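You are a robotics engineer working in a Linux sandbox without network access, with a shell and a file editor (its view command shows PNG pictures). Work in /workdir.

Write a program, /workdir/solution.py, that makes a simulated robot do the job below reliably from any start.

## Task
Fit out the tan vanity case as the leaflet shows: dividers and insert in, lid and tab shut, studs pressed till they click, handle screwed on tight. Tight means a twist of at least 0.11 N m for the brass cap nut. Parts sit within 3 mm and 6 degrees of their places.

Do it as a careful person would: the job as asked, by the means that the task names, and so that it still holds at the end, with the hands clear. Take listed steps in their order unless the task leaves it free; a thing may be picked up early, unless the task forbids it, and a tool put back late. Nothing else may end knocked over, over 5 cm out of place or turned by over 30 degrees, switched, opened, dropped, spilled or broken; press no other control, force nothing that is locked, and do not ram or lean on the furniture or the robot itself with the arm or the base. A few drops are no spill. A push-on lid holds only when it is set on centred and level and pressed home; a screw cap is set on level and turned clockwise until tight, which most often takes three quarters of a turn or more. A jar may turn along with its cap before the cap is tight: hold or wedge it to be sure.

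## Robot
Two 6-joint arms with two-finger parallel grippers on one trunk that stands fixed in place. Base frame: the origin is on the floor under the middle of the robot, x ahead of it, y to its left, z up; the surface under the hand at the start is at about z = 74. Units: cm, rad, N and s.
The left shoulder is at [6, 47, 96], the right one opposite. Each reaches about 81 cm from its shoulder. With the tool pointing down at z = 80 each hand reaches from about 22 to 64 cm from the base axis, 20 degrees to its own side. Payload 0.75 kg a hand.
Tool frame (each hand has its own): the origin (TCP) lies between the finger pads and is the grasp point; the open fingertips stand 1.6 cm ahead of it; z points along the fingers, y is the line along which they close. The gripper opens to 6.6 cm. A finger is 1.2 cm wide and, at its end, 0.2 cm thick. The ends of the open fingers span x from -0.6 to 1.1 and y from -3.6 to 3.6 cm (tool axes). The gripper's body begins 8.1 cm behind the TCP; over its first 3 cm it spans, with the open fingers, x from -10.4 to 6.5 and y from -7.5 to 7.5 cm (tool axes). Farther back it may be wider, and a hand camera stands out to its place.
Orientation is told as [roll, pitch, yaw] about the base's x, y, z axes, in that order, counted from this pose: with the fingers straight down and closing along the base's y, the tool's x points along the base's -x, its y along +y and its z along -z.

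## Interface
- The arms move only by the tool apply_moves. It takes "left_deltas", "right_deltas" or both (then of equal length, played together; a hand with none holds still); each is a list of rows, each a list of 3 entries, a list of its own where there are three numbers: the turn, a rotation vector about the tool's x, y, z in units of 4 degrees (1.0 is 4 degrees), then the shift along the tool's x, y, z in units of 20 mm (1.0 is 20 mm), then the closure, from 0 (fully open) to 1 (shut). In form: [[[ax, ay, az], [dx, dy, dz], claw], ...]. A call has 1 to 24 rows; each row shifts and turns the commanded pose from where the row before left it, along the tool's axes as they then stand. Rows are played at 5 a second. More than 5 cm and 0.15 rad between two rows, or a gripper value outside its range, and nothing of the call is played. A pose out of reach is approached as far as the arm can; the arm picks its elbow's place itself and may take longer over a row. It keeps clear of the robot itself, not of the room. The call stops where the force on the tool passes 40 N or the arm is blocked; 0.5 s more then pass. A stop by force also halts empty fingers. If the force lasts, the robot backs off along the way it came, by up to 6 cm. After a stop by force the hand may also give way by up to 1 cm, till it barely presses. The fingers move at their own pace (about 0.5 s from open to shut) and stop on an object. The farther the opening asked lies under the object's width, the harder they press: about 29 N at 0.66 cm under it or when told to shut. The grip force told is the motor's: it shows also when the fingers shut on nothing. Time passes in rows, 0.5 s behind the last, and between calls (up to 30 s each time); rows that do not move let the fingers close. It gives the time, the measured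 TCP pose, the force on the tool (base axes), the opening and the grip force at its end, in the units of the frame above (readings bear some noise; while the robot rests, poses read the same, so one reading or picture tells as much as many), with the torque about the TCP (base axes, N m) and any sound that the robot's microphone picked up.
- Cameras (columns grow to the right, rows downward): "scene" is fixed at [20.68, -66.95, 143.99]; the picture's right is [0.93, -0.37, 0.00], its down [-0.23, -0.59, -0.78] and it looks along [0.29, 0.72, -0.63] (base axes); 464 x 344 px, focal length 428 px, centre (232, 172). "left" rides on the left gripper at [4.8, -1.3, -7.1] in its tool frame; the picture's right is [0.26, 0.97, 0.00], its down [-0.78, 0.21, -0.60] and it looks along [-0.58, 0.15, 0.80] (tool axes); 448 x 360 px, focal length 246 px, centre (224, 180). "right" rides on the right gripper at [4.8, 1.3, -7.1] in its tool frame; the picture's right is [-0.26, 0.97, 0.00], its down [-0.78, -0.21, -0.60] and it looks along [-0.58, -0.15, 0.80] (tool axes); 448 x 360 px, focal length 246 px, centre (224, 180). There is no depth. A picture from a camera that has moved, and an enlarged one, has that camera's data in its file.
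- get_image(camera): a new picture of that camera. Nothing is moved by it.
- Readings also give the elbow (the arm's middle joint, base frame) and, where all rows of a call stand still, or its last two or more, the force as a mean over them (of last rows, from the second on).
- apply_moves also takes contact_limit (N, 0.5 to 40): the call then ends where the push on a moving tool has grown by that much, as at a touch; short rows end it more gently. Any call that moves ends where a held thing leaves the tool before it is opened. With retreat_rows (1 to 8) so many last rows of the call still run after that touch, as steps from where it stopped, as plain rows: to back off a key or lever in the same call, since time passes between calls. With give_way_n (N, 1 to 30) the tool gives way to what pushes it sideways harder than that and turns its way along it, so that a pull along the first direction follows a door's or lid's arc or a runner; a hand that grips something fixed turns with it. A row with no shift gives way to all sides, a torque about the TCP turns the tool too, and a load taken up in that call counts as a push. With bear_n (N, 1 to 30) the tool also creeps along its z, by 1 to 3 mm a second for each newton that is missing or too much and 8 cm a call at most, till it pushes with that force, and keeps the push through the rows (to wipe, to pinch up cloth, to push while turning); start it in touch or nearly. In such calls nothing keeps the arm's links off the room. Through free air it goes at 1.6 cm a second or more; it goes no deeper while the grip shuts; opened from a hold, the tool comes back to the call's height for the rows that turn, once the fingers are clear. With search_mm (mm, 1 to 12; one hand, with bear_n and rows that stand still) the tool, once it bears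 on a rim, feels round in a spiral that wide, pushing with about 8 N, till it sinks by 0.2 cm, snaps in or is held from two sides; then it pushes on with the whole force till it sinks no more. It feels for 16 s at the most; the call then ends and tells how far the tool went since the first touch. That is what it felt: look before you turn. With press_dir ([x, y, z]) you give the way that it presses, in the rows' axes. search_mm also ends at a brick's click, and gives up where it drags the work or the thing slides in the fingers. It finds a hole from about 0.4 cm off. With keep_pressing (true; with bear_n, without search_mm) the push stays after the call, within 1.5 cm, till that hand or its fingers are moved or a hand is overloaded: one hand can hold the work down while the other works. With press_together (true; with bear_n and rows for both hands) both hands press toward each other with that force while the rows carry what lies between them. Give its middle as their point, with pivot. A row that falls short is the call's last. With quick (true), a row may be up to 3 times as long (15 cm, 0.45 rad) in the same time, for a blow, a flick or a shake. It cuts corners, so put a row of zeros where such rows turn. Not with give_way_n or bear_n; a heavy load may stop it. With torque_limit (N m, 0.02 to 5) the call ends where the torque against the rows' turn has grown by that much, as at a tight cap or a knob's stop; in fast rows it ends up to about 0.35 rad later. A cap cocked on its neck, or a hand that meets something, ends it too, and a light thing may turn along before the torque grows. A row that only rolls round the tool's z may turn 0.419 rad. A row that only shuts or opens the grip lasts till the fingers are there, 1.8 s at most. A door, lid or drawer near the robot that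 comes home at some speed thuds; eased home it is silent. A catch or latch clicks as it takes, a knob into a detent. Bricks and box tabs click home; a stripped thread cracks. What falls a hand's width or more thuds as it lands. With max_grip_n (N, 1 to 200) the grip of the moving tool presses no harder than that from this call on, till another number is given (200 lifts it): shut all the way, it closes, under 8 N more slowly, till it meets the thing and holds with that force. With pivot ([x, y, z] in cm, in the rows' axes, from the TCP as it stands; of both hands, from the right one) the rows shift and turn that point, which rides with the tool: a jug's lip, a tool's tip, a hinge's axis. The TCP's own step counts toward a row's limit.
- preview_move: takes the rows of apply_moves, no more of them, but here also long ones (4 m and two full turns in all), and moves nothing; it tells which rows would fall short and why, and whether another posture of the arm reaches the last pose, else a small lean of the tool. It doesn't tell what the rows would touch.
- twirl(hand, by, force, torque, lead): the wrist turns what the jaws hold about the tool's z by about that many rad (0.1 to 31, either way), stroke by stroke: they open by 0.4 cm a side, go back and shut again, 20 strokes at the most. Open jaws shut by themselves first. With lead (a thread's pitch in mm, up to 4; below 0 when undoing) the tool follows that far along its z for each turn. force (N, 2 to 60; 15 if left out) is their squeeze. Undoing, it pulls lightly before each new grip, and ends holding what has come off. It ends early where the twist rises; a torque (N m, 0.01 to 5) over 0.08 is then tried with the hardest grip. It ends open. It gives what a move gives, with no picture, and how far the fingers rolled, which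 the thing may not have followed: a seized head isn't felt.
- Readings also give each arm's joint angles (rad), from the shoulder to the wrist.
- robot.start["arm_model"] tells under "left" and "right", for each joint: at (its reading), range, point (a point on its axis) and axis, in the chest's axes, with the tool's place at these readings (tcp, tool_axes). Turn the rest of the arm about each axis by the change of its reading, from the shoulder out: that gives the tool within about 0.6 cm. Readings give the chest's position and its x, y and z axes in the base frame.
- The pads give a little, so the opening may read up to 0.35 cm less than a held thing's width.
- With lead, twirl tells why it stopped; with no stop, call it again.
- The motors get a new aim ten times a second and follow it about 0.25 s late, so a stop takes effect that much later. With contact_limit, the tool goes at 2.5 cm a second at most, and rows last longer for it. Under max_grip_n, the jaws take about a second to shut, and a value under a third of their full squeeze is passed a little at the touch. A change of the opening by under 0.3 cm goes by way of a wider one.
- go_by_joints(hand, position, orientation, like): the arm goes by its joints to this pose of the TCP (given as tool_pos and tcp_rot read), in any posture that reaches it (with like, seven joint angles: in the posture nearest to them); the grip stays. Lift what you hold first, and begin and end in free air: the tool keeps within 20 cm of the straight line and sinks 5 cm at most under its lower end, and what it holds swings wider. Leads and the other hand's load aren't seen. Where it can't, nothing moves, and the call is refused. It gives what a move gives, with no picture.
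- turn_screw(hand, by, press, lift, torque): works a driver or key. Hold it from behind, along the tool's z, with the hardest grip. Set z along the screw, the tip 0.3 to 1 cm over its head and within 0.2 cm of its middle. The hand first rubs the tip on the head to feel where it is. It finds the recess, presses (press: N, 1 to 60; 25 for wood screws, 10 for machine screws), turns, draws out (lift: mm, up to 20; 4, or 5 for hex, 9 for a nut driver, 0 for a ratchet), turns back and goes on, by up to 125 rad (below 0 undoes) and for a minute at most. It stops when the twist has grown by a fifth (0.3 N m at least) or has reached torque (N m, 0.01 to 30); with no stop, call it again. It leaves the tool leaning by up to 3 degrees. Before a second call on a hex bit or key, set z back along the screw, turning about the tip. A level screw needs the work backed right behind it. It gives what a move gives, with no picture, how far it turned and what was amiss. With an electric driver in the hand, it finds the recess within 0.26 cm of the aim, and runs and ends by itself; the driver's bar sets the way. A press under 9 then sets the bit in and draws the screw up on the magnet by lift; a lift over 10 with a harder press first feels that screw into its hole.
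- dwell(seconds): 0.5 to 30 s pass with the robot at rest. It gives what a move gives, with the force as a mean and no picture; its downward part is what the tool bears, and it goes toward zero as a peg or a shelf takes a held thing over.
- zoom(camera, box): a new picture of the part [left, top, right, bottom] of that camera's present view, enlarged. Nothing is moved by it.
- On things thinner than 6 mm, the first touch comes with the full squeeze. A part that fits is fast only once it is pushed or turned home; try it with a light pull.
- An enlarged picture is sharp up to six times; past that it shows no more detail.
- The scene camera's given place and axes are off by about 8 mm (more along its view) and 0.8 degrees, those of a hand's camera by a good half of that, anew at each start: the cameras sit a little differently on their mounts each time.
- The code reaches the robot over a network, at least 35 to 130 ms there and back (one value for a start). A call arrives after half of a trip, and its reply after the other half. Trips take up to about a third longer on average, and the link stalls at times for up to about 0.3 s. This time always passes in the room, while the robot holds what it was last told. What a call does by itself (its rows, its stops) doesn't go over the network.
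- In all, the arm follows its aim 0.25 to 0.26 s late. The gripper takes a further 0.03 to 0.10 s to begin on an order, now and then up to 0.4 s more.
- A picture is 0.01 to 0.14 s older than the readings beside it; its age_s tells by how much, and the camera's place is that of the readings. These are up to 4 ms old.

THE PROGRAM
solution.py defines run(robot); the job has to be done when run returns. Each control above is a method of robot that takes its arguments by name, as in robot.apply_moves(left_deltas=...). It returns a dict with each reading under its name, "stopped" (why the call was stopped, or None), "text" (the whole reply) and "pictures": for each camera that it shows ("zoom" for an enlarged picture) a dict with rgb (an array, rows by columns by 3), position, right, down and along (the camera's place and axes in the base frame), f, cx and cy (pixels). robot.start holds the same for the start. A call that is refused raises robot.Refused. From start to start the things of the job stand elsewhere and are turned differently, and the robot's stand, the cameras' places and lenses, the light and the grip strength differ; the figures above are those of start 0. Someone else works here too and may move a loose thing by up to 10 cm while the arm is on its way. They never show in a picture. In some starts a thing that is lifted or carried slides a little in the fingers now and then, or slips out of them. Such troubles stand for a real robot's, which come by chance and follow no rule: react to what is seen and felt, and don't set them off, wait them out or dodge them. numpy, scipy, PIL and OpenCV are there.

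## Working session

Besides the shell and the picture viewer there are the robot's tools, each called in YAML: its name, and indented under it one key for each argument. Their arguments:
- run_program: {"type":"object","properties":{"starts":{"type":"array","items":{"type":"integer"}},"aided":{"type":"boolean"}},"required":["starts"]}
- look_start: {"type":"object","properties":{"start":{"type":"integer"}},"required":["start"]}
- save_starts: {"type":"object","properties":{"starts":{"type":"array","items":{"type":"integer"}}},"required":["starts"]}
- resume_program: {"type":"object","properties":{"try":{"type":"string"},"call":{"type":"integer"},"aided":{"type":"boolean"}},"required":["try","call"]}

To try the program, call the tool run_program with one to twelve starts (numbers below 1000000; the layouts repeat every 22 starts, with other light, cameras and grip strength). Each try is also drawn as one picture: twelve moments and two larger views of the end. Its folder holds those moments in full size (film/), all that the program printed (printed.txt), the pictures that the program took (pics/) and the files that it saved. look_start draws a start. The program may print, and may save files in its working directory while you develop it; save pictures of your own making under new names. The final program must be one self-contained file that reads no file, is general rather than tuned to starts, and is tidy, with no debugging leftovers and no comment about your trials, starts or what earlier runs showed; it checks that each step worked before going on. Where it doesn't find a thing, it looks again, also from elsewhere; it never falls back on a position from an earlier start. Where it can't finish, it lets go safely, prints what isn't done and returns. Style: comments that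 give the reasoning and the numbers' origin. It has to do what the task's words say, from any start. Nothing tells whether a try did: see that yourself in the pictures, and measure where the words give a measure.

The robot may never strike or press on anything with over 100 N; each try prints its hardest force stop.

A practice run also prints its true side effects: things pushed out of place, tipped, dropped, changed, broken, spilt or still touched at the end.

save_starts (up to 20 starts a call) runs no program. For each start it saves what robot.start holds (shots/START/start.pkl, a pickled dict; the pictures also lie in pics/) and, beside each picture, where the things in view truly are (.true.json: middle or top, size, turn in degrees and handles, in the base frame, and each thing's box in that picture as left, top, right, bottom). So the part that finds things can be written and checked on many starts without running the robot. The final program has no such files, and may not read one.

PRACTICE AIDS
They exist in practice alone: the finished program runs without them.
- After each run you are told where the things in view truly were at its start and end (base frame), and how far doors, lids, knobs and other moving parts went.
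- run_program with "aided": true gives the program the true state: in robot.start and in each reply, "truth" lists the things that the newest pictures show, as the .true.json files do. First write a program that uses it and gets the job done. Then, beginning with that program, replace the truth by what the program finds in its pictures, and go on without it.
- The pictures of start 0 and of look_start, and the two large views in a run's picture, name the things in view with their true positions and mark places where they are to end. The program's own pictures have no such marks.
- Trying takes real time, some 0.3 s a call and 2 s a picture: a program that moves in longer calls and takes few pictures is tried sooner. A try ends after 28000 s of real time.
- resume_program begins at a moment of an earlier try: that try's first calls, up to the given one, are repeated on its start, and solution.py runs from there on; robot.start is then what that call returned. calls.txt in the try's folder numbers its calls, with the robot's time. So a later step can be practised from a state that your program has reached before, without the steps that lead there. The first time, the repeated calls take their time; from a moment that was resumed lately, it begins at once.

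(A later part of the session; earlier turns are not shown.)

```bash
cd /workdir; cat src/80_job*
```

```text
# ---------------------------------------------------------------- the job

FLOOR, RIBS = 0.5, 5.0                # heights in the case: of its floor, and of the tops of the grooves' ribs
SEATS = {LONG: FLOOR, SHORT: FLOOR, INSERT: FLOOR + 4.4, STUD: LID_TOP - 0.6, COLLAR: LID_TOP,
         HANDLE: LID_TOP + 0.7, NUT: LID_TOP + 1.1}
# Dividers are let go once their grooves guide them, before the hand meets the lid or the other divider.
RELEASES = {LONG: RIBS - 1.2, SHORT: FLOOR + 0.9, INSERT: SEATS[INSERT]}
# A pin or post finds its hole from about 1 mm off. After two misses the next tries are made that far aside.
PROBES = [(0, 0), (0, 0)] + [(0.11 * np.cos(a), 0.11 * np.sin(a)) for a in np.array([0, 180, 90, 270]) * DEG]
THREAD, PITCH = 12 * np.pi, 0.1 / (2 * np.pi)       # a nut reaches its seat after six turns of 1 mm
# Twists in N m. A nut that runs free reads 0.02, and readings scatter by as much again, so TIGHT makes sure of the
# 0.11 asked for. FIRM is aimed at; not far beyond it the fingers slip.
TIGHT, FIRM = 0.15, 0.2


class Job(CaseHandler):
    """The leaflet's steps."""

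    def look_down(self):
        """Views past the held part, by which its hold is measured."""
        arm = self.left
        views = [snap(arm)]
        if arm.load.shape in BRASSES:
            views.append(snap(arm, moved(arm.tip(), [(0.5, 0, 0.5)])[0], 7))
        self.check_hold(arm, views[-1])
        return views

    def hover(self, seats, height, aside=0.0):
        """Bring the held part over the easiest of its seats in the case. With the hand standing aside,
        the camera sees past the part. Measures part and case, and returns that seat."""
        arm, part = self.left, self.left.load
        for _ in range(2):
            low = self.case.T @ seats @ inv(arm.hold)
            high = shift(z=height) @ low @ shift(-aside)
            cost = sum(self.bench.effort(arm, T, arm.gap + 1, self.bench.others(part)) for T in (low, high))
            cost += 0.2 * np.nan_to_num(abs(arm.solve(high) - arm.q).max(1))
            if np.isinf(cost.min()):
                self.put_aside(arm)
                raise Setback("the %s can't be brought to its place as it was held" % NAMES[part.shape])
            self.bench.go(arm, high[cost.argmin()])
            seat, views = seats[cost.argmin()], self.look_down()
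            # The insert fills the whole picture; for it, the last look at the case must do.
            if part.shape is INSERT or self.case_shows(views, [0.15, 0.15, 0.04, 0.002, 0.002, 0.008], 0.4):
                return turned_to(seat, (inv(self.case.T) @ part.T)[:3, 1]) if part.shape in BRASSES else seat
            self.find_case()
        raise Setback("the case doesn't show where it should")

    def held_height(self):
        """How high in the case the held part's underside is."""
        return (inv(self.case.T) @ self.left.tip() @ self.left.hold)[2, 3]

    def work_down(self, stops, wiggle=0.0, most_lag=0.4):
        """Lead the held part through poses in the case, swaying by wiggle so that it slips off an edge.
        Each mm that it lags behind costs 1.5 N, so that is checked every four rows. Tells whether it arrived."""
        arm = self.left
        stops = [arm.tip() @ arm.hold] + [self.case.T @ stop for stop in stops]
        T = np.vstack([between(a, b, 0.06 if wiggle else 0.25)[1:] for a, b in zip(stops, stops[1:])])
        phase = np.arange(len(T) - 1)
        T[:-1] = T[:-1] @ pose(rz(wiggle / 12 * np.sin(0.8 * phase)),
                               wiggle * np.c_[np.cos(1.3 * phase) / 2, np.sin(1.3 * phase), 0 * phase])
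        path = arm.solve(T @ inv(arm.hold))
        if np.isnan(path).any():
            raise Setback("out of the left arm's reach")
        for piece in np.array_split(path, -(-len(path) // 4)):
            arm.play(arm.aims_along(piece, 0.3, fine=True))
            lag = (arm.tip() - arm.tip(piece[-1]))[2, 3]
            if lag > 0.55:
                arm.press(0, 2)
                break
        note("worked", lag, gap_between(stops[-1], arm.tip() @ arm.hold) * [10, 10, 10, 57, 57, 57], arm.reply["left_force"])
        return lag < most_lag

    def ease_down(self, stop, most_lag=0.4):
        """Lower the held part to a pose in the case. Where it catches, lift it free and come again, swaying."""
        if self.work_down([stop], 0, most_lag):
            return True
        self.left.glide(shift(z=0.4) @ self.left.tip())
        return self.work_down([stop], 0.25, most_lag)

    def offset(self, part, seat):
        """Look how a part sits: how far its middle is from where it belongs, and how far it is turned."""
        views = self.bench.inspect(self.use(self.left), part, 2, 24 if part.shape.radius > 2 else 14)
        if not self.case_shows(views):
            relative = inv(self.case.T) @ part.T
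            self.find_case()
            part.T = self.case.T @ relative
            views = self.bench.inspect(self.left, part, 2, 20)
        trials = [Thing(part.shape, T) for T in between(self.case.T @ seat, part.T, 0.8)]
        for trial in trials:
            trial.quality = fit(trial, views, self.bench.others(part), [0.15, 0.15, 0.4, 0.04, 0.04, 0.02], 0.5)
        best = max(trials, key=lambda trial: trial.quality + 0.05 * (trial is trials[0]))
        part.T, part.quality = best.T, best.quality
        error = inv(self.case.T @ seat) @ part.T
        way = moved(error, [part.shape.middle])[0] - part.shape.middle
        note("sits", np.array([t.quality for t in trials]), way * 10, tilt_of(error) / DEG, part)
        if part.quality < (0.18 if part.shape is NUT else 0.28):      # a seated nut's sides mirror the leather
            self.bench.things.remove(part)
            self.missed[part.shape], self.placed = self.case.middle, None
            raise Setback("the %s is not in its place" % NAMES[part.shape])
        return way, tilt_of(error)

    def push_home(self, place, force):
        """Press with shut fingertips on a place in the case."""
        arm = self.left
        ways = pose(rx(np.array([0, 8, 15]) * DEG), place)[:, None, None] @ PLUMB
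        T = self.easiest(shift(z=0.5) @ ways.reshape(-1, 1, 4, 4), 0, self.bench.others(*self.loose(*NAMES)) + [self.case])[0]
        arm.opening = 0
        self.bench.go(arm, T @ shift(z=-HOVER - max(RIM - place[2], 0)))
        arm.glide(T, 0.8)
        arm.settle(T, 0.06)
        arm.glide(shift(z=-0.8) @ T, 0.3)
        arm.press(force)
        note("pushed", moved(inv(self.case.T), [arm.tip()[:3, 3]]) - place)
        arm.glide(T @ shift(z=-HOVER - max(RIM - place[2], 0)), 1.0)

    def place(self, seat):
        """Note that the held part is at its seat, and no longer goes with the hand."""
        arm = self.left
        self.placed, arm.load.T, arm.load = (arm.load, seat), arm.tip() @ arm.hold, None

    def accept(self, force=0):
        """Make sure that the part just placed sits right. One that stands proud is pressed home, and so is a stud
        that has not been heard to snap in, or has popped out again."""
        part, seat = self.placed
        for attempt in range(4):
            way, lean = self.offset(part, seat)
            fast = part.shape is not STUD or self.left.heard.rfind("snap") > self.left.heard.rfind("pop") or attempt == 3
            if norm(way) < 0.22 and lean < 5 * DEG and fast:          # the task allows 3 mm and 6 degrees
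                self.fitted[part], self.placed = seat, None
                return self.put_case(self.case.T)
            if not force or attempt == 3 or norm(way[:2]) > 0.35 or lean > 12 * DEG:
                self.placed = None
                raise Setback("the %s doesn't sit in its place" % NAMES[part.shape])
            top = [1.0 * (part.shape is LONG), 0, part.shape.corners[:, 2].max()]
            self.push_home(moved(inv(self.case.T) @ part.T, [top])[0], force + 3 * attempt)

    def lower_inside(self, kind):
        """Lower a divider or the insert into the case. It has only a millimetre or two to spare, so it goes in
        askew: one end dips in well clear of the wall and is laid against it, and then the other end can't catch."""
        arm = self.left
        # Holding the long divider, the hand's rail would meet the open lid, so it leans away from it.
        lowest = pose(rx(4 * DEG * (kind is LONG)), RELEASES[kind] * UP)
        seats = lowest @ pose(rz(np.pi / 2 * (kind is SHORT))) @ likenesses(kind)
        if not arm.load:
            self.fetch(kind, seats)
        low = self.hover(seats, RIM + 1.8 - RELEASES[kind])
        seat = shift(z=RIM - RELEASES[kind]) @ low
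        side = np.array([1.0, 1.0 * (kind is INSERT), 0])             # the end or corner that leads, in the part
        side *= np.sign((seat[:3, :3] @ side)[1] - 1e-6) * -1         # toward the front: the hand tips from the lid
        tipped = seat @ pose(turn(0.5 * np.cross(UP, side / kind.corners.max(0))))
        dip = 0.5 * abs(side).sum()
        side[1] *= 1.4                # across the case, the insert's place in the fingers is known less well
        start = self.case.T @ shift(z=dip + 0.4) @ tipped @ shift(*-0.25 * side) @ inv(arm.hold)
        arm.glide(start)
        arm.settle(start, 0.08)
        entry = [shift(z=dip - 0.6) @ tipped @ shift(*aside * side) for aside in (-0.25, 0.2)]
        going = self.work_down(entry + [shift(z=-0.7) @ seat @ shift(*0.16 * side), shift(z=-1.3) @ seat])
        self.look_down()
        # The hand steadies itself just over the ribs, where a divider must find its grooves. If one end catches
        # there, the divider turns in the fingers at about 2 N, so even a small lag counts.
        for height, most_lag in [(RIBS + 0.3, 0.4), (RIBS - 0.6, 0.22)] * (kind in STOOD) + [(RELEASES[kind], 0.4)]:
            stop = shift(z=height - RIM) @ seat
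            going = going and self.ease_down(stop, most_lag)
            if going and height > RIBS:
                arm.settle(self.case.T @ stop @ inv(arm.hold), 0.08, 3)
        self.look_down()
        underside = moved(inv(self.case.T) @ arm.load.T, kind.corners[kind.corners[:, 2] < 0.01])
        if underside[:, 2].max() > (RIM - 0.7 if kind is INSERT else RIBS - 0.5):
            arm.glide(shift(z=RIM + 2.5 - self.held_height()) @ arm.tip())
            raise Setback("the %s caught on the way in" % NAMES[kind])
        self.place(shift(z=SEATS[kind]) @ inv(lowest) @ low)
        self.let_go(arm)

    def fit_inside(self, kind, again):
        if not self.placed:
            if again:
                if self.left.load and kind is INSERT:   # it blocks the camera's view
                    self.put_aside(self.left)
                self.find_case()
                if not self.left.load:
                    self.bring_case(12)
            self.lower_inside(kind)
        self.accept(8)

    def mate(self, at, entry, sure):
        """Start the held part on a post or in a hole, whose mouth it meets at the height entry. It has
        found it if it sinks by sure. Sliding about would drag the case along, so the hand pecks.
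        Returns the part's seat."""
        arm, kind = self.left, self.left.load.shape
        for probe in PROBES:
            seat = self.hover(shift(*at, entry) @ likenesses(kind), 1.5, 1.2 * (kind is not HANDLE))
            if kind is STUD and inv(arm.hold)[2, 3] < sure + 0.15:     # the fingertips would meet the lid first
                break
            T = shift(*probe) @ self.case.T @ seat @ inv(arm.hold)
            arm.play(arm.aims_along(arm.line(shift(z=0.5) @ T, shift(z=1.2) @ T), 0.5, fine=True))
            arm.heard = ""
            arm.dip(T, sure + 0.47)
            note("peck", self.held_height() - entry, gap_between(T, arm.tip()) * [10, 10, 10, 57, 57, 57], arm.reply["left_force"])
            if "snap" in arm.heard or self.held_height() < entry - sure:
                return pose(seat[:3, :3], (*at, SEATS[kind]))
            arm.glide(shift(z=1.5) @ T)
        self.put_aside(arm)           # to be taken afresh
        raise Setback("the %s did not find its place" % NAMES[kind])

    def fit_stud(self, at, again):
        arm = self.left
        if not self.placed:
            if not arm.load:
                self.fetch(STUD, shift(*at, LID_TOP) @ likenesses(STUD), 50 * DEG)
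            seat = self.mate(at, LID_TOP, 0.28)
            for force in (8, 15):
                if "snap" not in arm.heard:
                    arm.press(force)
                    note("press", force, self.held_height() - SEATS[STUD], arm.reply["left_force"])
            self.place(seat)
            self.let_go(arm)
        self.accept(18)

    def fit_on_posts(self, kind, at, again):
        """Slip a collar over a post, or the handle over both."""
        if not self.placed:
            if not self.left.load:
                self.fetch(kind, shift(*at, SEATS[kind] + 0.5) @ likenesses(kind))
            seat = self.mate(at, POST_TOP, 0.3)
            self.ease_down(shift(z=0.1) @ seat)
            self.place(seat)
            self.let_go(self.left)
        self.accept()

    def nut_grip(self, axis, heading):
        """Where the fingertips hold a nut on its post: near its foot, and with the last joint's axis through it."""
        height = SEATS[NUT] + 0.5 + PITCH * max(THREAD - self.wound, 0)
        return pose(rz(heading) @ DOWN, moved(self.case.T, [(*axis, height)])[0]) @ shift(0.3)

    def regrip_nut(self, axis, q6):
        """Open, turn the last joint back to q6 and take the nut again."""
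        arm = self.left
        arm.press(0, 1)
        arm.grip(2.6)
        arm.spin(q6 - arm.q[5], 0.41)
        arm.settle(self.nut_grip(axis, yaw_of(arm.tip() @ pose(DOWN))), 0.07, 4)
        if not 1.35 < arm.grip(0) < 1.95:
            raise Setback("the fingers missed the cap nut")

    def tighten(self):
        """Turn the nut on in small steps till it resists firmly, and tell the greatest mean of three readings of
        its twist. The case would turn along at about 0.17 N m, so the hand bears down on it."""
        arm, twists = self.left, [0, 0]
        arm.press(8)
        while len(twists) < 10 and np.mean(twists[-3:]) < FIRM:
            arm.spin(-0.07, 0.08)
            twists.append(arm.reply["left_torque"] @ -arm.command[:3, 2])
        note("twists", 8, np.array(twists[2:]), arm.gap, arm.reply["left_force"])
        return np.convolve(twists, np.ones(3) / 3).max()

    def screw_down(self, at):
        """Run the held nut down its post, stroke by stroke, and tighten it. Lowering the last joint's angle turns
        it clockwise."""
        arm, twists = self.left, []
        for _ in range(22):
            if self.wound < THREAD - 0.4:
                before = arm.q[5]
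                arm.spin(-np.clip(THREAD + 0.1 - self.wound, 0.1, max(before + 2.75, 0.1)), 0.4, torque_limit=0.08)
                self.wound += before - arm.q[5]
                note("stroke", self.wound, arm.gap, arm.reply["left_torque"], moved(inv(self.case.T), [arm.tip()[:3, 3]]))
            elif (felt := self.tighten()) < TIGHT / 2:
                self.wound -= 1       # it still runs free, so it has not followed all the turns
            else:
                twists.append(felt)
                if felt > FIRM or len(twists) > 2 and max(twists) > TIGHT:
                    return
                if len(twists) > 3:
                    break
            self.regrip_nut(at, 2.75 if self.wound < THREAD - 0.4 else max(arm.q[5], -1.5))
        raise Setback("the cap nut did not get tight")

    def fit_nut(self, at, again):
        arm = self.left
        if self.placed:
            way, lean = self.offset(*self.placed)
            if norm(way[:2]) > 0.3 or lean > 10 * DEG:
                self.placed = None
                raise Setback("the cap nut is not on its post")
            T = self.easiest(inv(self.case.T) @ self.nut_grip(at, np.arange(6.0))[:, None], 2.6, [self.case])[0]
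            arm.opening = 2.6
            self.bench.go(arm, T @ shift(z=-HOVER))
            arm.glide(T)
            self.regrip_nut(at, 2.75)
        else:
            if not arm.load:
                self.fetch(NUT, shift(*at, POST_TOP) @ likenesses(NUT), 1 * DEG)
            self.place(self.mate(at, POST_TOP, 0.15))
            self.wound = 0
        try:
            self.screw_down(at)
        finally:
            self.let_go(arm)
        self.accept()

    def recover(self):
        """After a setback, free any hand that holds nothing, or nothing that it can go on with."""
        for arm in self.arms:
            part = arm.load
            if part is self.case:
                self.lower_case()
            elif part and arm.gap < GRIPS[part.shape][0] - (0.28 if part.shape in STOOD else 0.5):
                self.bench.things.remove(part)
                self.missed[part.shape], arm.load = arm.tip()[:3, 3], None
            elif not part and self.bench.distance(arm.tip()[None, :3, 3], self.bench.things) < 1.5:
                self.let_go(arm)

    def empty_hands(self):
        """Leave whatever a hand holds on the table, and take both hands clear."""
        self.recover()
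        for arm in self.arms:
            if arm.load:
                self.put_aside(arm)
        for arm in self.arms:
            self.use(arm)

    def steps(self):
        yield "the survey", lambda again: self.survey()
        yield "standing the case within reach", lambda again: self.bring_case(4 if again else 1)
        for kind in (LONG, SHORT, INSERT):
            yield "the " + NAMES[kind], partial(self.fit_inside, kind)
        yield "the lid", self.shut_lid
        yield "the tab", self.shut_tab
        for number, at in enumerate(HOLES, 1):
            yield "stud %d" % number, partial(self.fit_stud, at)
        for number, at in enumerate(POSTS, 1):
            yield "collar %d" % number, partial(self.fit_on_posts, COLLAR, at)
        yield "the handle", partial(self.fit_on_posts, HANDLE, (0, 0))
        for number, at in enumerate(POSTS, 1):
            yield "cap nut %d" % number, partial(self.fit_nut, at)

    def attempt(self, name, step, tries=5):
        for number in range(tries):
            try:
                if number:
                    self.recover()
                step(again=number > 0)
                return True
            except Setback as setback:
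                print("%s: %s" % (name, setback))
        return False


def run(robot):
    job = Job(robot)
    steps = list(job.steps())
    while steps and job.attempt(*steps[0]):
        del steps[0]
    job.attempt("clearing the hands", lambda again: job.empty_hands())
    print("Not done: " + ", ".join(name for name, _ in steps) if steps else "The case is fitted out.")
```

```bash
cd /workdir; cat src/55_find* src/45_kit*
```

```text
# ---------------------------------------------------------------- finding things

ROOM = np.array([[16, -58, TABLE - 1], [78, 66, TABLE + 25]])     # the part of the table that the arms can reach
# How brass parts may lie other than upright: their tilt, and in how many directions that is tried.
TIPPED = [(STUD, 90, 8), (STUD, 165, 3), (STUD, 180, 1), (NUT, 90, 8), (NUT, 180, 1), (COLLAR, 35, 6), (COLLAR, 80, 5)]


class Votes:
    """A grid over a box of space that tells how much each cell looks like something in the views that
    show it. judge(view, colours, expected) gives each pixel's likeness and the weight of its vote;
    expected is the material of the known thing that the pixel should show."""

    def __init__(self, views, known, box, cell, judge):
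        self.low, self.cell = box[0], cell
        self.places = np.stack(np.meshgrid(*[np.arange(a, b, cell) for a, b in box.T], indexing="ij"), -1)
        flat = self.places.reshape(len(self.places), -1, 3).astype(np.float32)
        total, count = np.zeros((2,) + flat.shape[:2], np.float32)
        for view in views:
            coarse = np.mgrid[1.5:view.size[0]:4, 1.5:view.size[1]:4].T
            depth, expected = [
                np.kron(values.reshape(coarse.shape[:2]), np.ones((4, 4)))[:view.size[1], :view.size[0]] for values in
                cast(view.camera[:3, 3], view.rays(coarse).reshape(-1, 3), known + fingers_in(view))[:2]]
            like, weight = judge(view.rgb / view.arm.white, expected)
            local = cv2.transform(flat, inv(view.camera)[:3])
            pixels = local[..., :2] / np.maximum(local[..., 2:], 0.1) * view.f + view.centre.astype(np.float32)
            seen = cv2.remap(np.dstack([like, weight, np.minimum(depth, 999)]).astype(np.float32), pixels, None,
                             cv2.INTER_NEAREST)
            weight = seen[..., 1] * (np.einsum("...i,...i", local, local) < seen[..., 2] ** 2) * (local[..., 2] > 3)
            total, count = total + weight * seen[..., 0], count + weight
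        self.share, self.count = [values.reshape(self.places.shape[:3]) for values in (total / (count + 0.5), count)]

    def at(self, points):
        return ndimage.map_coordinates(self.share, np.moveaxis(points - self.low, -1, 0) / self.cell, order=1)


def votes_for(shape, views, known, box, cell):
    """Votes for a shape's materials. Pixels that a known thing of such a material explains don't vote."""
    wanted = list({piece.material for piece in shape.core.pieces} - {DARK})

    def judge(colours, expected):
        explained = cv2.dilate(np.isin(expected, wanted).astype(np.uint8), np.ones((5, 5)))
        return materials(colours)[..., wanted].max(2), 1 - explained

    return Votes(views, known, box, cell, judge)


def guesses(shape, votes, tilt, tried):
    """Up to three distinct poses, with scores, at which a shape is well voted for and the space round it
    is not, away from the things already tried. It lies tipped by tilt about its length, or anyhow if that is None.
    The search is by evolution: the better of many random poses are kept and varied by ever smaller steps."""
    chance = np.random.default_rng(0)
    solid, halo = shape.layer(-0.3, 0, 60), shape.layer(1.2 * votes.cell, 2 * votes.cell + 0.05 * shape.radius, 60)

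    def score(T):
        return votes.at(moved(T, solid)).mean(-1) - 0.7 * votes.at(moved(T, halo)).mean(-1)

    number, places = int(500 * shape.radius), votes.places.reshape(-1, 3)
    odds = votes.share.ravel().astype(float) ** 6 + 1e-12
    for thing in tried:
        odds[thing.distance(places, 1.5) < 1.5] = 0
    seeds = chance.choice(places, number, p=odds / odds.sum())
    R = Rotation.random(number, 0).as_matrix() if tilt is None else rz(chance.uniform(0, 7, number)) @ rx(tilt)
    T = pose(R, seeds) @ pose(p=-chance.choice(solid, number))
    freedom = np.r_[1, 1, 1, np.array([tilt is None, tilt is None, 1]) * 1.5 / shape.radius] * votes.cell
    scores = score(T)
    for keep, step in zip(np.geomspace(number / 10, 12, 14).astype(int), np.geomspace(2, 0.15, 14)):
        T = T[np.argsort(-scores)[:keep], None]
        change = chance.normal(size=(keep, 12, 6)) * np.linspace(0, step, 12)[:, None] * freedom
        middle = pose(p=moved(T, [shape.middle])[..., 0, :])
        T = middle @ twist(change) @ inv(middle) @ T
        scores = score(T)
        T, scores = T[np.arange(keep), scores.argmax(1)], scores.max(1)
    found = []
    for k in np.argsort(-scores):
        if all(shape.distance(moved(inv(other) @ T[k], shape.corners)).max() > 1.5 * votes.cell for _, other in found):
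            found.append((scores[k], T[k]))
    return found[:3]


def best_views(views, place, known, count=10):
    """The views that show a place largest, with nothing in front of it."""
    def shows(view):
        sight = place - view.camera[:3, 3]
        return (view.holds(view.project(place), 10) and view.local(place)[2] > 3
                and cast(view.camera[:3, 3], unit(sight[None]), known + fingers_in(view))[0][0] > norm(sight) - 1)

    return sorted(filter(shows, views), key=lambda view: view.local(place)[2] / view.f)[:count]


def find(shapes, views, known, box, tilts=(0, np.pi / 2, np.pi, None)):
    """The thing of one of these shapes that best explains what the views show in a box, or None."""
    cell = 0.5 if shapes[0].radius < 11 else 0.8
    votes, best, top, tried = votes_for(shapes[0], views, known, box, cell), None, 0, []

    def refine(thing, count, reach):
        lean = 0.02 if tilt_of(thing.T) < 0.1 else 0.15
        shown = best_views(views, thing.middle, known, count) if len(views) > count else views
        thing.quality = fit(thing, shown, known, [reach] * 3 + [lean, lean, 0.15], reach)
        return thing.quality

    for _ in range(3):                # something else of its colour may draw all the first guesses
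        before = tried[:]
        for tilt, shape in itertools.product(tilts, shapes):
            if tilt != 0 and best and best.quality > 0.62:
                break
            for score, T in guesses(shape.core, votes, tilt, before):
                tried.append(Thing(shape.core, T))
                if score > 0.12 and score / 2 + 0.75 > top:
                    thing = Thing(shape, T)
                    merit = refine(thing, 4, 2 * cell) + score / 2 - 0.05 * (tilt != 0)   # in doubt, it stands upright
                    if merit > top:
                        best, top = thing, merit
        if best and refine(best, 10, 1.5 * cell) > 0.4:
            break
    return best if best and best.quality > 0.25 else None


def brass_spots(views, known, box):
    """Places where something small and brassy lies, the likeliest first."""
    votes = votes_for(STUD, views, known, box, 0.5)
    blob = ndimage.gaussian_filter(votes.share, 0.8) - 0.7 * ndimage.gaussian_filter(votes.share, 3.0)
    peaks = (blob == ndimage.maximum_filter(blob, 5)) & (blob > 0.15)
    return votes.places[peaks][np.argsort(-blob[peaks])]


def identify(spot, views, known, rivals=()):
    """The brass part that best explains the views of a spot. Each kind is tried upright, and if that leaves
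    doubt, tipped in all directions. A nut or a stud's head has much the same outline any way up. Only the bore
    or the pin tells, which takes about 15 pixels to the cm."""
    def trial(shape, R):
        part, lean = Thing(shape, pose(R, spot - R @ shape.pieces[0].middle)), 0.03 if R[2, 2] > 0.99 else 0.25
        part.quality = fit(part, views[:4], known, [0.4 * shape.radius] * 3 + [lean, lean, 0.01], 0.7 * shape.radius)
        return part

    def merit(part):
        upright = tilt_of(part.T) < 0.1
        part.quality = fit(part, views, known, [0.2] * 3 + [0.03 if upright else 0.15] * 2 + [0.01], 0.3)
        # Nothing sinks into the table, except a stud's pin.
        part.quality -= max(TABLE - 0.15 - moved(part.T, part.shape.pieces[0].corners)[:, 2].min(), 0) / 2
        if part.shape is STUD and sharp and not upright:
            pin = fit(Thing(PIN, part.T), views, known + [Thing(HEAD, part.T)], [0.04] * 6, 0.12)
            return part.quality + 0.8 * (pin - 0.28)    # of a pin that is there, 0.4 or more of the edges show
        return part.quality + 0.03 * upright

    sharp = any(view.f > 15 * view.local(spot)[2] for view in views)
    best = max([trial(shape, np.eye(3)) for shape in BRASSES] + list(rivals), key=merit)
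    parts = [trial(shape, rz(2 * np.pi * k / count) @ rx(tilt * DEG)) for shape, tilt, count in TIPPED
             for k in range(count) if 0.15 < best.quality < 0.55 or sharp and best.shape is shape is not COLLAR]
    return max([best] + sorted(parts, key=lambda part: -part.quality)[:5], key=merit) if parts else best


def around(place, half):
    return place + np.outer([-1, 1], half * np.ones(3))


def inside(place, box):
    return ((place > box[0]) & (place < box[1])).all()


# The kit, as measured in enlarged pictures. Each part's origin is the middle of its underside, and x runs
# along it. The case's hinge is on its +y side.
RIM, LID_TOP, POST_TOP = 7.8, 9.2, 11.2
HOLES = [(x, y) for x in (-7.5, 7.5) for y in (-4.1, 4.1)]
POSTS = [(-6.0, 0.0), (6.0, 0.0)]
HINGE, TAB_HINGE = shift(0, 5.625, RIM), shift(0, -5.74, 8.81)
LID_OPEN, TAB_OPEN = 101.7 * DEG, 85 * DEG
BODY = Shape(tray(8.95, 5.47, (0, 7.9), 0.5, 0.5, TAN, 0.24) + [block((-8.26, 8.26), (-4.75, 4.75), (0.5, 0.53), CREAM)]
             + [block((-8.31, 8.31), (s * 4.94, s * 4.97), (0.84, 7.57), CREAM) for s in (-1, 1)]
             + [block((s * 8.42, s * 8.45), (-4.85, 4.85), (0.84, 7.57), CREAM) for s in (-1, 1)])
BARE_LID = Shape([block((-8.97, 8.97), (-5.52, 5.52), (RIM, LID_TOP), TAN, 0.1),
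                  block((-6.8, 6.8), (-3.55, 3.55), (RIM - 0.03, RIM), CREAM)], [(SEAM, frame(8.5, 5.0, LID_TOP))])
POST = Shape([turned([(0.3, LID_TOP), (0.3, POST_TOP - 0.15), (0.2, POST_TOP)], BRASS, sides=16)])
LID = BARE_LID.plus(POST, shift(*POSTS[0])).plus(POST, shift(*POSTS[1]))
TAB = Shape([Piece([(x, y, z) for y in (-5.9, -5.58) for x, z in
                    [(-1.46, 8.85), (1.46, 8.85), *ring(1.46, 0, 0, 6.06, 12)[6:, :2]]], WINE)])
LONG = Shape([block((s * 0.26, s * 8.4), (-0.2, 0.2), (0, 4.4), WINE) for s in (-1, 1)]
             + [block((-0.3, 0.3), (-0.2, 0.2), (0, 2.15), WINE)])
SHORT = Shape([block((s * 0.26, s * 4.9), (-0.2, 0.2), (0, 4.4), WINE) for s in (-1, 1)]
              + [block((-0.3, 0.3), (-0.2, 0.2), (2.25, 4.4), WINE)])
INSERT = Shape(tray(8.3, 4.8, (0, 2.2), 0.4, 0.4, CREAM, 0.15)
               + [block((-0.66, 0.66), (-4.45, 4.45), (0.3, 2.6), WINE, 0.15)])
ROLL = Shape(INSERT.pieces, core=Shape(INSERT.pieces[-1:]))           # the same, to be sought by its ring roll
ARCH = [(-5.0, 0.22), (-4.3, 0.22), (-2.57, 2.65), (2.57, 2.65), (4.3, 0.22), (5.0, 0.22)]   # the strap's core
STRAP = [(y * s, z * t) for y, z in ((0.76, 0.06), (0.4, 0.22)) for s in (-1, 1) for t in (-1, 1)]
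HANDLE = Shape([turned([(1.29, 0), (1.29, 0.38)], WINE, *at) for at in POSTS]
               + [Piece([(x, y, z + up) for x, z in ends for y, up in STRAP], WINE) for ends in zip(ARCH, ARCH[1:])],
               [(CREASE, ring(0.375, 0.38, *at, sides=8)) for at in POSTS])
COLLAR = Shape([turned([(1.4, 0), (1.4, 0.7)], BRASS, sides=32)],
               [(CREASE, ring(radius, z)) for radius in (0.37, 1.4) for z in (0, 0.7)])
NUT = Shape([turned([(0.88, 0)] + dome(0.88, 1.3, 2.0), BRASS)], [(CREASE, ring(radius, 0)) for radius in (0.32, 0.88)])
HEAD = Shape([turned([(0.69, 0.6)] + dome(0.69, 1.36, 1.68), BRASS)], [(CREASE, ring(0.69, z)) for z in (0.6, 1.36)])
PIN = Shape([turned([(0.11, 0), (0.17, 0.1), (0.175, 0.3), (0.17, 0.6)], BRASS, sides=12)])
STUD = HEAD.plus(PIN)
BRASSES = [STUD, NUT, COLLAR]
NAMES = {LONG: "long divider", SHORT: "short divider", INSERT: "insert", STUD: "stud", COLLAR: "collar",
         HANDLE: "handle", NUT: "cap nut"}
# A divider with its seat in the stand, which hides all but its upper 3 cm.
SEAT = Shape([block((-5, 5), (-1.4, 1.4), (-0.6, 0), WOOD)]
             + [block((-3.5, 3.5), (s * 0.25, s * 0.75), (0, 1.4), WOOD) for s in (-1, 1)])
STOOD = {divider: Shape(divider.pieces + SEAT.pieces, core=Shape([block((-end, end), (-0.2, 0.2), (1.4, 4.4), WINE)]))
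         for divider, end in ((LONG, 8.4), (SHORT, 4.9))}
# A finger's end in the fingertips' frame, on the +y side and shut.
FINGER = [(x, y, z) for xs, ys, z in (((-0.52, 0.52), (0, 0.13), 0), ((-2.8, 2.3), (0.65, 3.0), -6.6),
                                      ((-2.8, 2.3), (0.65, 3.4), -9)) for x in xs for y in ys]
FINGERS = [Shape([Piece(np.multiply(FINGER, [1, s, 1]), DARK)]) for s in (1, -1)]


def hinged(hinge, angle):
    return hinge @ pose(rx(-angle)) @ inv(hinge)


def case_shape(lid, tab):
    return BODY.plus(LID.plus(TAB, hinged(TAB_HINGE, tab)), hinged(HINGE, lid))


OPEN, AJAR, SHUT = case_shape(LID_OPEN, TAB_OPEN), case_shape(0, TAB_OPEN), case_shape(0, 0)
TABLESS = BODY.plus(LID)
BULK = Shape([block((-9, 9), (-5.5, 5.5), (0, LID_TOP), TAN)])        # plain stand-ins for quick tests of clearance
OPEN_BULK = Shape([block((-9, 9), (-5.5, 5.5), (0, RIM), TAN)]).plus(
    LID.plus(TAB, hinged(TAB_HINGE, TAB_OPEN)), hinged(HINGE, LID_OPEN))
CASE_FLOOR = np.mgrid[-9:9.1:1.5, -5.5:5.6:1.375, 0:1].reshape(3, -1).T
NAMES[OPEN] = "case"


def fingers_at(T, gap):
    return [Thing(finger, T @ shift(y=s * gap / 2)) for finger, s in zip(FINGERS, (1, -1))]


def fingers_in(view):
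    """The two fingers of the hand whose camera took a view."""
    return fingers_at(view.camera @ inv(view.arm.mount) @ view.arm.fingers, view.gap)
```

```bash
cd /workdir; sed -n 232,250p src/70_hands*; sed -n 1,42p src/75_case*; cat build/harness.py
```

```text
        places, costs = self.free_places(arm.load, [])
        best = np.argsort(costs)[:30]
        T = places[best, None] @ likenesses(arm.load.shape)
        cost = self.visit(arm, T @ inv(arm.hold), arm.gap + 1, self.bench.others(arm.load), 2.5) + costs[best, None]
        self.set_down(arm, T.reshape(-1, 4, 4)[cost.argmin()])

    def fetch(self, kind, seats, most_tilt=np.pi):
        """Get a part into the left hand, held so that it can be brought to one of the poses in the case."""
        for patience in (5, 9, 16, 30):                 # an awkward grip is put up with if relaying didn't help
            part = self.locate(kind)
            cost, G, opening, _ = self.plan(self.left, part, self.case.T @ seats, most_tilt=most_tilt)
            note("fetch", cost, G is not None and tilt_of(G @ pose(DOWN)) / DEG)
            patience += 12 * (kind not in BRASSES) + 30 * (kind in STOOD)                # dividers can't stand alone
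            if cost < patience and abs(G[2, 1]) < 0.1:
                return self.lift(self.left, part, G, opening)
            self.relay(part)
        raise Setback("the %s can't be taken as it must be held" % NAMES[kind])


# ---------------------------------------------------------------- the case itself

# The open case is pinched by a wall, above the ribs of the grooves, or else by the edge of its lid.
CASE_GRIPS = [(0.5, pinches([(x, -5.22, 6.3) for x in (0, -2, 2, -5, 5)], (0, 180), SLANTS, 1.0)),
              (0.5, pinches([(x, y, 6.3) for x in (-8.7, 8.7) for y in (0.5, -1, -3)], (90, 270), SLANTS, 1.0)),
              (1.4, hinged(HINGE, LID_OPEN) @ pose(rx(np.pi / 2), [0, -4.7, 8.5])
               @ pinches([(-3.2, 0, 0), (3.2, 0, 0)], (0, 180), SLANTS[:5], 1.0))]
BALANCE = np.array([0, 2.5, 7])       # the open case's centre of mass, reckoned from its shape
CARRY = 5.5                           # the case is carried this high, so that its sagging end clears the small parts
# The case weighs about 6 N. The shoulder's motor stalls with it where the wrist's reach and 0.4 of the case's
# add up to 75 cm.
MOST_BURDEN = 72
CASE_SKIN = np.vstack([OPEN.skin, CASE_FLOOR])
TAB_GRIP = np.array([0, -5.74, 6.7])  # the middle of the tab's straight sides
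LID_LEANS = [(-10, 35), (10, 45), (-25, 15), (10, 25), (0, 10), (-30, -10)]


def lid_arcs(lid=LID_OPEN, tab=TAB_OPEN):
    """Ways, in the case's frame, for fingertips that hold the tab by its sides and lead the lid shut.
    The tab turns between them, so the hand's own lean at the start and at the end is free."""
    share = np.linspace(0, 1, 13)
    places = [moved(hinged(HINGE, lid * (1 - s)) @ hinged(TAB_HINGE, min(tab + s * lid, 100 * DEG)), [TAB_GRIP])[0]
              for s in share]                               # the tab's hinge stops at 100 degrees
    return np.array([pose(rx((first + (last - first) * share) * DEG) @ rz(heading * DEG) @ DOWN, places)
                     for heading in (90, 270) for first, last in LID_LEANS])


def tab_sweeps():
    """Ways for shut fingertips that fold the tab down and push it onto its stud. They lean away from the
    case by more than they taper, so that only their ends touch."""
    places = [(0, y, z) for y, z in ((-8.4, 11.5), (-8.3, 9), (-8.0, 7.6), (-7.5, 6.3), (-7.0, 5.6), (-5.9, 5.6))]
    return np.array([pose(rx(lean * DEG) @ ry(side * DEG) @ rz(heading * DEG) @ DOWN, places)
                     for heading, lean in ((0, 29), (90, 29), (180, 29), (270, 29)) for side in (0, -20, 20)])


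TAB_SWEEPS = tab_sweeps()
# All that the left hand must do at the case. Each task is a choice of ways, each way a run of poses.
PLUMB = pose(rz(np.array([0, 90, 180, 270]) * DEG) @ DOWN)[:, None]
TASKS = ([np.hstack([ways[:, :1] @ shift(z=-HOVER), ways]) for ways in (lid_arcs()[:, ::4], TAB_SWEEPS[:, ::5])]
         + [pose(rx(5 * DEG), [(0, 0, 5), (0, 0, 14)]) @ PLUMB[::2], pose(p=[(0, 0, 4), (0, 0, 14)]) @ PLUMB[3:]]
"""Development wrapper: logs calls, compares estimates with the truth, saves checkpoints."""
import pickle,sys,traceback,time,os
import numpy as np, lib
from lib import *
def _reg():
    r={k:v for k,v in vars(lib).items() if isinstance(v,lib.Shape)}; r.update({'STOOD%d'%i:v for i,v in enumerate(lib.STOOD.values())}); return r
def dump(o,f):
    ids={id(v):k for k,v in _reg().items()}
    class P(pickle.Pickler):
        def persistent_id(s,x): return 'robot' if isinstance(x,Log) else ids.get(id(x))
    with open(f,'wb') as h: P(h).dump(o)
def undump(f,robot=None):
    r=_reg(); r['robot']=robot
    class U(pickle.Unpickler):
        def persistent_load(s,k): return r[k]
    return U(open(f,'rb')).load()
LET={STUD:'S',NUT:'N',COLLAR:'C',LONG:'Lo',SHORT:'Sh',INSERT:'In',HANDLE:'Ha',OPEN:'Ca',AJAR:'Ca',SHUT:'Ca'}
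TRUE={'S':('corner stud',.85),'N':('cap nut',1),'C':('collar',.35),'Lo':('long divider',2.2),'Sh':('short divider',2.2),'In':('insert',1.3),'Ha':('leather handle',1.5),'Ca':('vanity case',3.9)}
class Log:
    def __init__(s, robot):
        s.robot = robot; s.start = robot.start; s.Refused = robot.Refused; s.n0=0
        s.log = [('start', {}, s.strip(robot.start))]; s.truth=robot.start.get('truth'); s.t=0
    def strip(s, r):
        r = dict(r); r['pictures'] = {k: {a: b for a, b in v.items() if a != 'rgb'} for k, v in r.get('pictures', {}).items()}
        return r
    def __getattr__(s, n):
        if n.startswith('__'): raise AttributeError(n)
        def f(**k):
            r = getattr(s.robot, n)(**k); s.log.append((n, k, s.strip(r))); s.truth=r.get('truth') or s.truth; s.t=r.get('time',s.t)
            if r.get('stopped') or r.get('heard'): s.note('!!',r.get('stopped') or '',r.get('heard') or '')
            return r
        return f
    def fmt(s,a):
        if isinstance(a,lib.Thing):
            k=LET.get(kind_of(a),'?'); n,h=TRUE.get(k,('??',0)); c=moved(a.T,[[0,0,h]])[0]; o='%s%s y%.1f t%.0f'%(k,s.fmt(c),yaw_of(a.T)/DEG,tilt_of(a.T)/DEG)
            l=[t for t in s.truth or [] if t['name'].endswith(n)]
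            if l:
                t=min(l,key=lambda t:norm(c-t['centre'])); o+=' (true %s y%s t%s)'%(s.fmt(np.array(t['centre'])),t.get('yaw',''),t.get('tilt',''))
            return o
        if isinstance(a,np.ndarray): return '['+' '.join(('%.2f'%x).rstrip('0').rstrip('.') for x in a.ravel())+']'
        return '%.2f'%a if isinstance(a,float) else str(a)
    def note(s,*a): print('#%d %.0fs'%(s.n0+len(s.log)-1,s.t),*map(s.fmt,a))
def main(robot,body):
    L=Log(robot); out=sys.stdout; sys.stdout=open('out.txt','w',buffering=1); lib.note=L.note
    def checkpoint(job,tag):
        n=L.n0+len(L.log)-1; dump((job,L.start),'ck_%04d.pkl'%n); L.note('=====',tag,'cpu %.0f'%time.process_time()); pickle.dump(L.log,open('log.pkl','wb'))
    lib.checkpoint=checkpoint
    ch=lib.Handler.check_hold
    def check_hold(job,arm,view):
        dump((view,job.bench.things,L.truth,job.case),'hold_%04d.pkl'%(L.n0+len(L.log)-1)); return ch(job,arm,view)
    lib.Handler.check_hold=check_hold
    try: body(L)
    except Exception: print(traceback.format_exc()[-1800:])
    finally: L.note('end cpu %.0f'%time.process_time()); pickle.dump(L.log,open('log.pkl','wb')); sys.stdout=out
def resume(L,f):
    job,L.start=undump(f,L); L.n0=int(f[-8:-4]); job.__dict__.setdefault("failed_grips",[]); return job
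def job(robot,skip=(),only=None,ck=None,first=None,last=None,tries=3,go_on=True,pre=None,post=None):
    lib.cv2.setNumThreads(1)
    def body(L):
        if ck:
            f=ck
            if not isinstance(ck,str):   # several candidates: the one whose arm stands as this robot's
                q=np.array(robot.start['left_joint angles'])[JOINTS]; f=min(ck,key=lambda f:abs(undump('/workdir/runs/'+f)[0].left.q-q).max())
            J=resume(L,'/workdir/runs/'+f); k0=J.at if first is None else first
        else: J=lib.Job(L); k0=0
        if pre: pre(J)
        for k,(name,step) in enumerate(J.steps()):
            if k<k0 or k in skip or (last is not None and k>last): continue
            J.at=k
            if k: lib.checkpoint(J,'%d %s'%(k,name))
            if not J.attempt(name,step,tries):
                L.note('FAILED',name)
                if k in (0,1,5) or not go_on: break
                if not J.attempt('hands',lambda again:J.empty_hands(),2): break
        J.at=99; lib.checkpoint(J,'end'); J.attempt('hands',lambda again:J.empty_hands(),2)
        if post: post(J,L)
    main(robot,body)

def leftovers(J,L):
    for k,p in enumerate(J.loose(*BRASSES)[:3]):
        if p in J.bench.things and p.middle[1]<-10 and tilt_of(p.T)>.5:
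            views=J.bench.inspect(J.use(J.nearer(p.middle)),p); dump((views,J.bench.things,p,L.truth),'left_%d.pkl'%k)
```

```bash
cd /workdir; cat build/dev.py; ls tmp | head -50; cat tools/fk
```

```text
import sys,os,glob,pickle,time,json
sys.path.insert(0,'/workdir/build')
import lib
from lib import *
np.set_printoptions(precision=2,suppress=True,linewidth=200)
lib.note=lambda *a:None
def TP(x,y,z,yaw=0,pit=0,rol=0): return pose(rz(yaw*DEG)@ry(pit*DEG)@rx(rol*DEG)@DOWN,[x,y,z])
class Stub: pass
def load(d,arms=None):
    "views of a run, with the arms given or fresh ones"
    d='/workdir/runs/'+d; log=pickle.load(open(d+'/log.pkl','rb'))
    if arms is None:
        R=Stub(); R.start=log[0][2]; arms=[Arm(R,h) for h in('left','right')]
        for A in arms: A.robot=None
    fs=sorted((f for f in glob.glob(d+'/pics/*.png') if int(os.path.basename(f).split('_')[0])>0),key=lambda f:int(os.path.basename(f).split('_')[0]))
    fs=fs[len(fs)-sum(bool(r['pictures']) for n,k,r in log[1:]):]
    V=[];i=0
    for n,k,r in log:
        if 'left_tool_pos' in r:
            for A in arms: A.read(r)
        if r['pictures'] and n!='start':
            f=fs[i]; i+=1
            if k['camera']=='scene': continue
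            p=dict(list(r['pictures'].values())[0]); p['rgb']=cv2.imread(f)[...,::-1].copy()
            v=View(arms[k['camera']=='right'],p); v.file=f; v.n=int(os.path.basename(f).split('_')[0]); v.truth=r.get('truth'); V.append(v)
    return arms,V,log
def survey(d,fresh=False):
    f='/workdir/tmp/sv_%s.pkl'%d
    if os.path.exists(f) and not fresh: return pickle.load(open(f,'rb'))
    arms,V,log=load(d); V=[v for v in V[:38] if v.f<300]
    for A in arms: A.white=table_colour([v for v in V if v.arm is A])
    X=calibrate(arms,V); tr={}
    for n,k,r in log:
        for t in r.get('truth') or []: tr[(t['name'],)+tuple(np.round(t['centre']))]=t
    out=(arms,V,X,list(tr.values())); pickle.dump(out,open(f,'wb')); return out
RUNS=['025_start%d'%s for s in(0,1,2,6,7,8,9,10)]+['004_start3','004_start5','031_start4','031_start11']
STAND = Shape([block((-5, 5), (-3.6, 3.6), (0, 0.6), WOOD)]+ [block((-3.5, 3.5), (y - 0.25, y + 0.25), (0.6, 2), WOOD) for y in (-2.7, -1.7, 1.7, 2.7)])
def true_things(tr,case=OPEN):
    K={'vanity case':(case,3.9,0),'long divider':(LONG,2.2,0),'short divider':(SHORT,2.2,0),'insert':(INSERT,1.3,0),'leather handle':(HANDLE,1.5,0),'collar':(COLLAR,.35,0),'cap nut':(NUT,1,0),'corner stud':(STUD,.85,0),'divider stand':(STAND,1,90)}
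    out=[]
    for t in tr:
        for k,(s,h,a) in K.items():
            if t['name'].endswith(k):
                th=Thing(s,pose(rz(((t.get('yaw') or 0)+a)*DEG),np.array(t['centre'])-[0,0,h])); th.name=k; th.tilt=t.get('tilt') or 0; out.append(th)
    return out
def draw(v,things,k=2):
    im=cv2.resize(v.rgb[...,::-1],None,fx=k,fy=k,interpolation=cv2.INTER_CUBIC); im=np.clip(im*(150/v.arm.white.max()),0,255).astype(np.uint8); al=things+fingers_in(v)
    for th in al:
        e=th.shape.edges; P=moved(th.T,e[:,0]); r=P-v.camera[:3,3]; f=np.einsum('nkj,nj->nk',e[:,2:]@th.T[:3,:3].T,r)
        m=((f[:,0]*f[:,1]<0)|(th.shape.kinds<0))&v.holds(v.project(P))
        if not m.any(): continue
        d,_,_=cast(v.camera[:3,3],unit(r[m]),al)
        for u in v.project(P[m][d>norm(r[m])-0.15]): cv2.circle(im,tuple(np.round(((u+.5)*k-.5)*16).astype(int).tolist()),14,(0,255,0),-1,cv2.LINE_AA,4)
    cv2.putText(im,str(getattr(v,'n','')),(3,14),0,.5,(0,255,255)); return im
def sheet(ims,cols,f='/workdir/tmp/m.png'):
    ims=list(ims); ims+=[ims[0]*0]*(-len(ims)%cols); cv2.imwrite(f,np.vstack([np.hstack(ims[i:i+cols]) for i in range(0,len(ims),cols)]))
def tune(make,p0,sets,names=None,iters=4,reach=0.3,sig=0.15):
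    """Fit shape parameters. sets: list of (thing, views, others, spread, hands). Edge points are assumed to keep to their plane."""
    p=np.array(p0,float)
    for it in range(iters):
        sh=make(p); alt=[make(p+0.02*e) for e in np.eye(len(p))]; H=np.eye(len(p))/sig**2; g=-(p-p0)/sig**2; Q=[]
        for t,views,others,spread,hands in sets:
            t.shape=sh; Q.append(fit(t,views,others,spread,reach,hands)); A=[];B=[];r=[];w=[]
            for v in views:
                o=[x for x in others if x is not t]+fingers_in(v)*hands; s=Scan(t,v,o,reach)
                if len(s.points)<4: continue
                m=s.peaks*np.exp(-.5*(s.places*s.step/max(s.scale*reach/(it+1.5),1.2))**2); b=m.argmax(1); rows=np.arange(len(b))
                u=v.project(moved(t.T,s.points)); cols=[]
                for a in [sh]+alt:
                    P=moved(t.T,a.edges[:,0]); f=np.einsum('nkj,nj->nk',a.edges[:,2:]@t.T[:3,:3].T,P-v.camera[:3,3]); k=(f[:,0]*f[:,1]<0)|(a.kinds<0)
                    d=norm(s.points[:,None]-a.edges[k,0][None]); j=d.argmin(1); cols.append(np.clip(((v.project(P[k][j])-u)*s.normals).sum(1)/s.step/0.02,-2*s.scale/s.step,2*s.scale/s.step))
                A.append(np.array(cols[1:]).T); B.append(s.motion); r.append(s.places[rows,b]); w.append(m[rows,b]/np.hypot(.5,.025*s.scale/s.step)**2/4)
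            if not A: continue
            A,B,r,w=np.vstack(A),np.vstack(B),np.concatenate(r),np.concatenate(w)
            Bi=inv(B.T@(B*w[:,None])+np.diag(np.array(spread,float)**-2)); AB=A.T@(B*w[:,None])
            H+=A.T@(A*w[:,None])-AB@Bi@AB.T; g+=A.T@(w*r)-AB@Bi@(B.T@(w*r))
        p=p+np.linalg.solve(H,g); print('q %.3f'%np.mean(Q),np.round(p,3).tolist())
    print('sd',np.round(np.sqrt(np.diag(inv(H))),3).tolist())
    for t,*_ in sets: t.shape=make(p)
    return p
def crop(v,p,h=3.5):
    u=v.project(p); s=v.f/v.local(p)[2]*h*2/150
    im=cv2.warpAffine(v.rgb[...,::-1],np.array([[s,0,u[0]-75*s],[0,s,u[1]-75*s]]),(150,150),flags=cv2.INTER_CUBIC|cv2.WARP_INVERSE_MAP); return np.clip(im*(150/v.arm.white.max()),0,255).astype(np.uint8)
def mosaic(V,k=5):
    g=np.stack(np.meshgrid(np.arange(ROOM[0,0],ROOM[1,0],1/k)-.4,np.arange(ROOM[0,1],ROOM[1,1],1/k)-.4,[74.],indexing='ij'),-1)[:,:,0]; o=[]
    for v in V:
        u=v.project(g); im=cv2.remap(v.rgb/v.arm.white,u.astype(np.float32),None,1); im[~v.holds(u)|(im.max(2)<.35)]=np.nan; o.append(im)
    import warnings; warnings.simplefilter('ignore')
    return np.clip(np.nan_to_num(np.nanmedian(o,0))[...,::-1]*150,0,255).astype(np.uint8)

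from harness import dump,undump,LET
def replay(run,h='left'):
    "per call: (index, aim, q, reply)"
    log=pickle.load(open('/workdir/runs/%s/log.pkl'%run,'rb')); R=Stub(); R.start=log[0][2]; A=Arm(R,h); out={}
    for i,(n,k,r) in enumerate(log):
        if n!='apply_moves': continue
        for a,t,c in k.get(h+'_deltas',[]): A.command=A.command@pose(turn(np.array(a)*4*DEG),np.array(t)*2)
        A.read(r)
        if r['stopped']: A.resync()
        out[i]=(A.unchain(A.command),A.q.copy(),r)
    return A,out
def topmap(J,k=6,extra=()):
    b=J.bench; im=np.full(b.heights.shape+(3,),200,np.uint8); im[b.bare>0]=255; im[b.heights>0]=(150,200,230); im[b.heights>2]=np.clip(200-b.heights[b.heights>2,None]*8,0,255)
    im=cv2.resize(im,None,fx=k,fy=k,interpolation=cv2.INTER_NEAREST); C={TAN:(40,100,180),CREAM:(150,220,220),WINE:(40,20,130),BRASS:(0,170,200),WOOD:(60,120,140),DARK:(0,0,0)}
    px=lambda P:np.int32((P[...,[1,0]]-ROOM[0,[1,0]]+.5)*k)
    for t in list(b.things)+list(extra):
        for p in t.shape.pieces: cv2.polylines(im,[cv2.convexHull(px(moved(t.T,p.corners)))],True,C[p.material],1)
        if t.shape in BRASSES: cv2.putText(im,LET[t.shape],tuple((px(t.middle)+6).tolist()),0,.4,(255,0,0))
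    for y in range(-50,61,10): cv2.putText(im,str(y),tuple(px(np.array([18,y-1])).tolist()),0,.35,(0,0,0))
    for x in range(20,75,10): cv2.putText(im,str(x),tuple(px(np.array([x+.7,-58])).tolist()),0,.35,(0,0,0))
    return im
def state(run,n):
    "the job at the last checkpoint before call n"
    return undump([f for f in sorted(glob.glob('/workdir/runs/%s/ck_*.pkl'%run)) if int(f[-8:-4])<=max(n,80)][-1])[0]
_logs={}
def views_of(run,a,b,J):
    "views of the calls a..b, through J's calibration"
    d='/workdir/runs/'+run
    if run not in _logs: _logs.clear(); _logs[run]=pickle.load(open(d+'/log.pkl','rb'))
    log=_logs[run]; fs=sorted((f for f in glob.glob(d+'/pics/*.png') if int(os.path.basename(f).split('_')[0])>0),key=lambda f:int(os.path.basename(f).split('_')[0]))
    idx=[i for i,(n,k,r) in enumerate(log) if i and r['pictures']]; V=[]
    for i,f in zip(idx,fs[len(fs)-len(idx):]):
        if a<=i<=b:
            n,k,r=log[i]; A=J.arms[k['camera']=='right']; A.read(next(x[2] for x in log[i::-1] if 'left_tool_pos' in x[2]))
            v=View(A,dict(list(r['pictures'].values())[0],rgb=cv2.imread(f)[...,::-1].copy())); v.n=i; v.truth=r.get('truth'); V.append(v)
    return V
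def notes(run,word):
    return [(int(l.split()[0][1:]),l) for l in open('/workdir/runs/%s/out.txt'%run) if l[0]=='#' and l.split()[2]==word]
def brief(t): return '%s%s t%d q%.2f'%(LET[kind_of(t)],t.middle.round(1),tilt_of(t.T)/DEG,t.quality) if t else '-'
a.png
a.py
b0
b1
ba_004_start3.pkl
ba_004_start5.pkl
brass.pkl
e.py
fk_0_capnut2.pkl
fk_0_stud4.pkl
fk_0_thelid.pkl
fk_11_collar2.pkl
fk_11_thelid.pkl
fk_15_thelid.pkl
fk_1_standingthecasewithinreach.pkl
fk_1_stud4.pkl
fk_1_thelid.pkl
fk_20_capnut1.pkl
fk_20_capnut2.pkl
fk_20_standingthecasewithinreach.pkl
fk_20_thelid.pkl
fk_21_thehandle.pkl
fk_4_thelongdivider.pkl
fk_5_thelongdivider.pkl
fk_6_theinsert.pkl
fk_8_capnut2.pkl
fk_8_collar1.pkl
fk_8_collar2.pkl
fk_9_collar2.pkl
holds0.pkl
holds1.pkl
m.png
m2.png
map_004_start3.png
map_004_start5.png
map_025_start0.png
map_025_start1.png
map_025_start10.png
map_025_start2.png
map_025_start6.png
map_025_start7.png
map_025_start8.png
map_025_start9.png
map_031_start11.png
map_031_start4.png
mem.txt
nuts.pkl
o00.png
o01.png
o02.png
#!/bin/bash
cd /workdir; tools/mk; cd build; export OMP_NUM_THREADS=1 OPENBLAS_NUM_THREADS=1
a=; b=; for s in "$@"; do f=$(ls /workdir/runs/*_start$s/ck_00[78]?.pkl | sort -t/ -k4,4r -k5,5 | head -1); t="$a $f"; a=$b; b=$t; done
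CK="$a" python - <../tools/fake.py & CK="$b" python - <../tools/fake.py; wait
```

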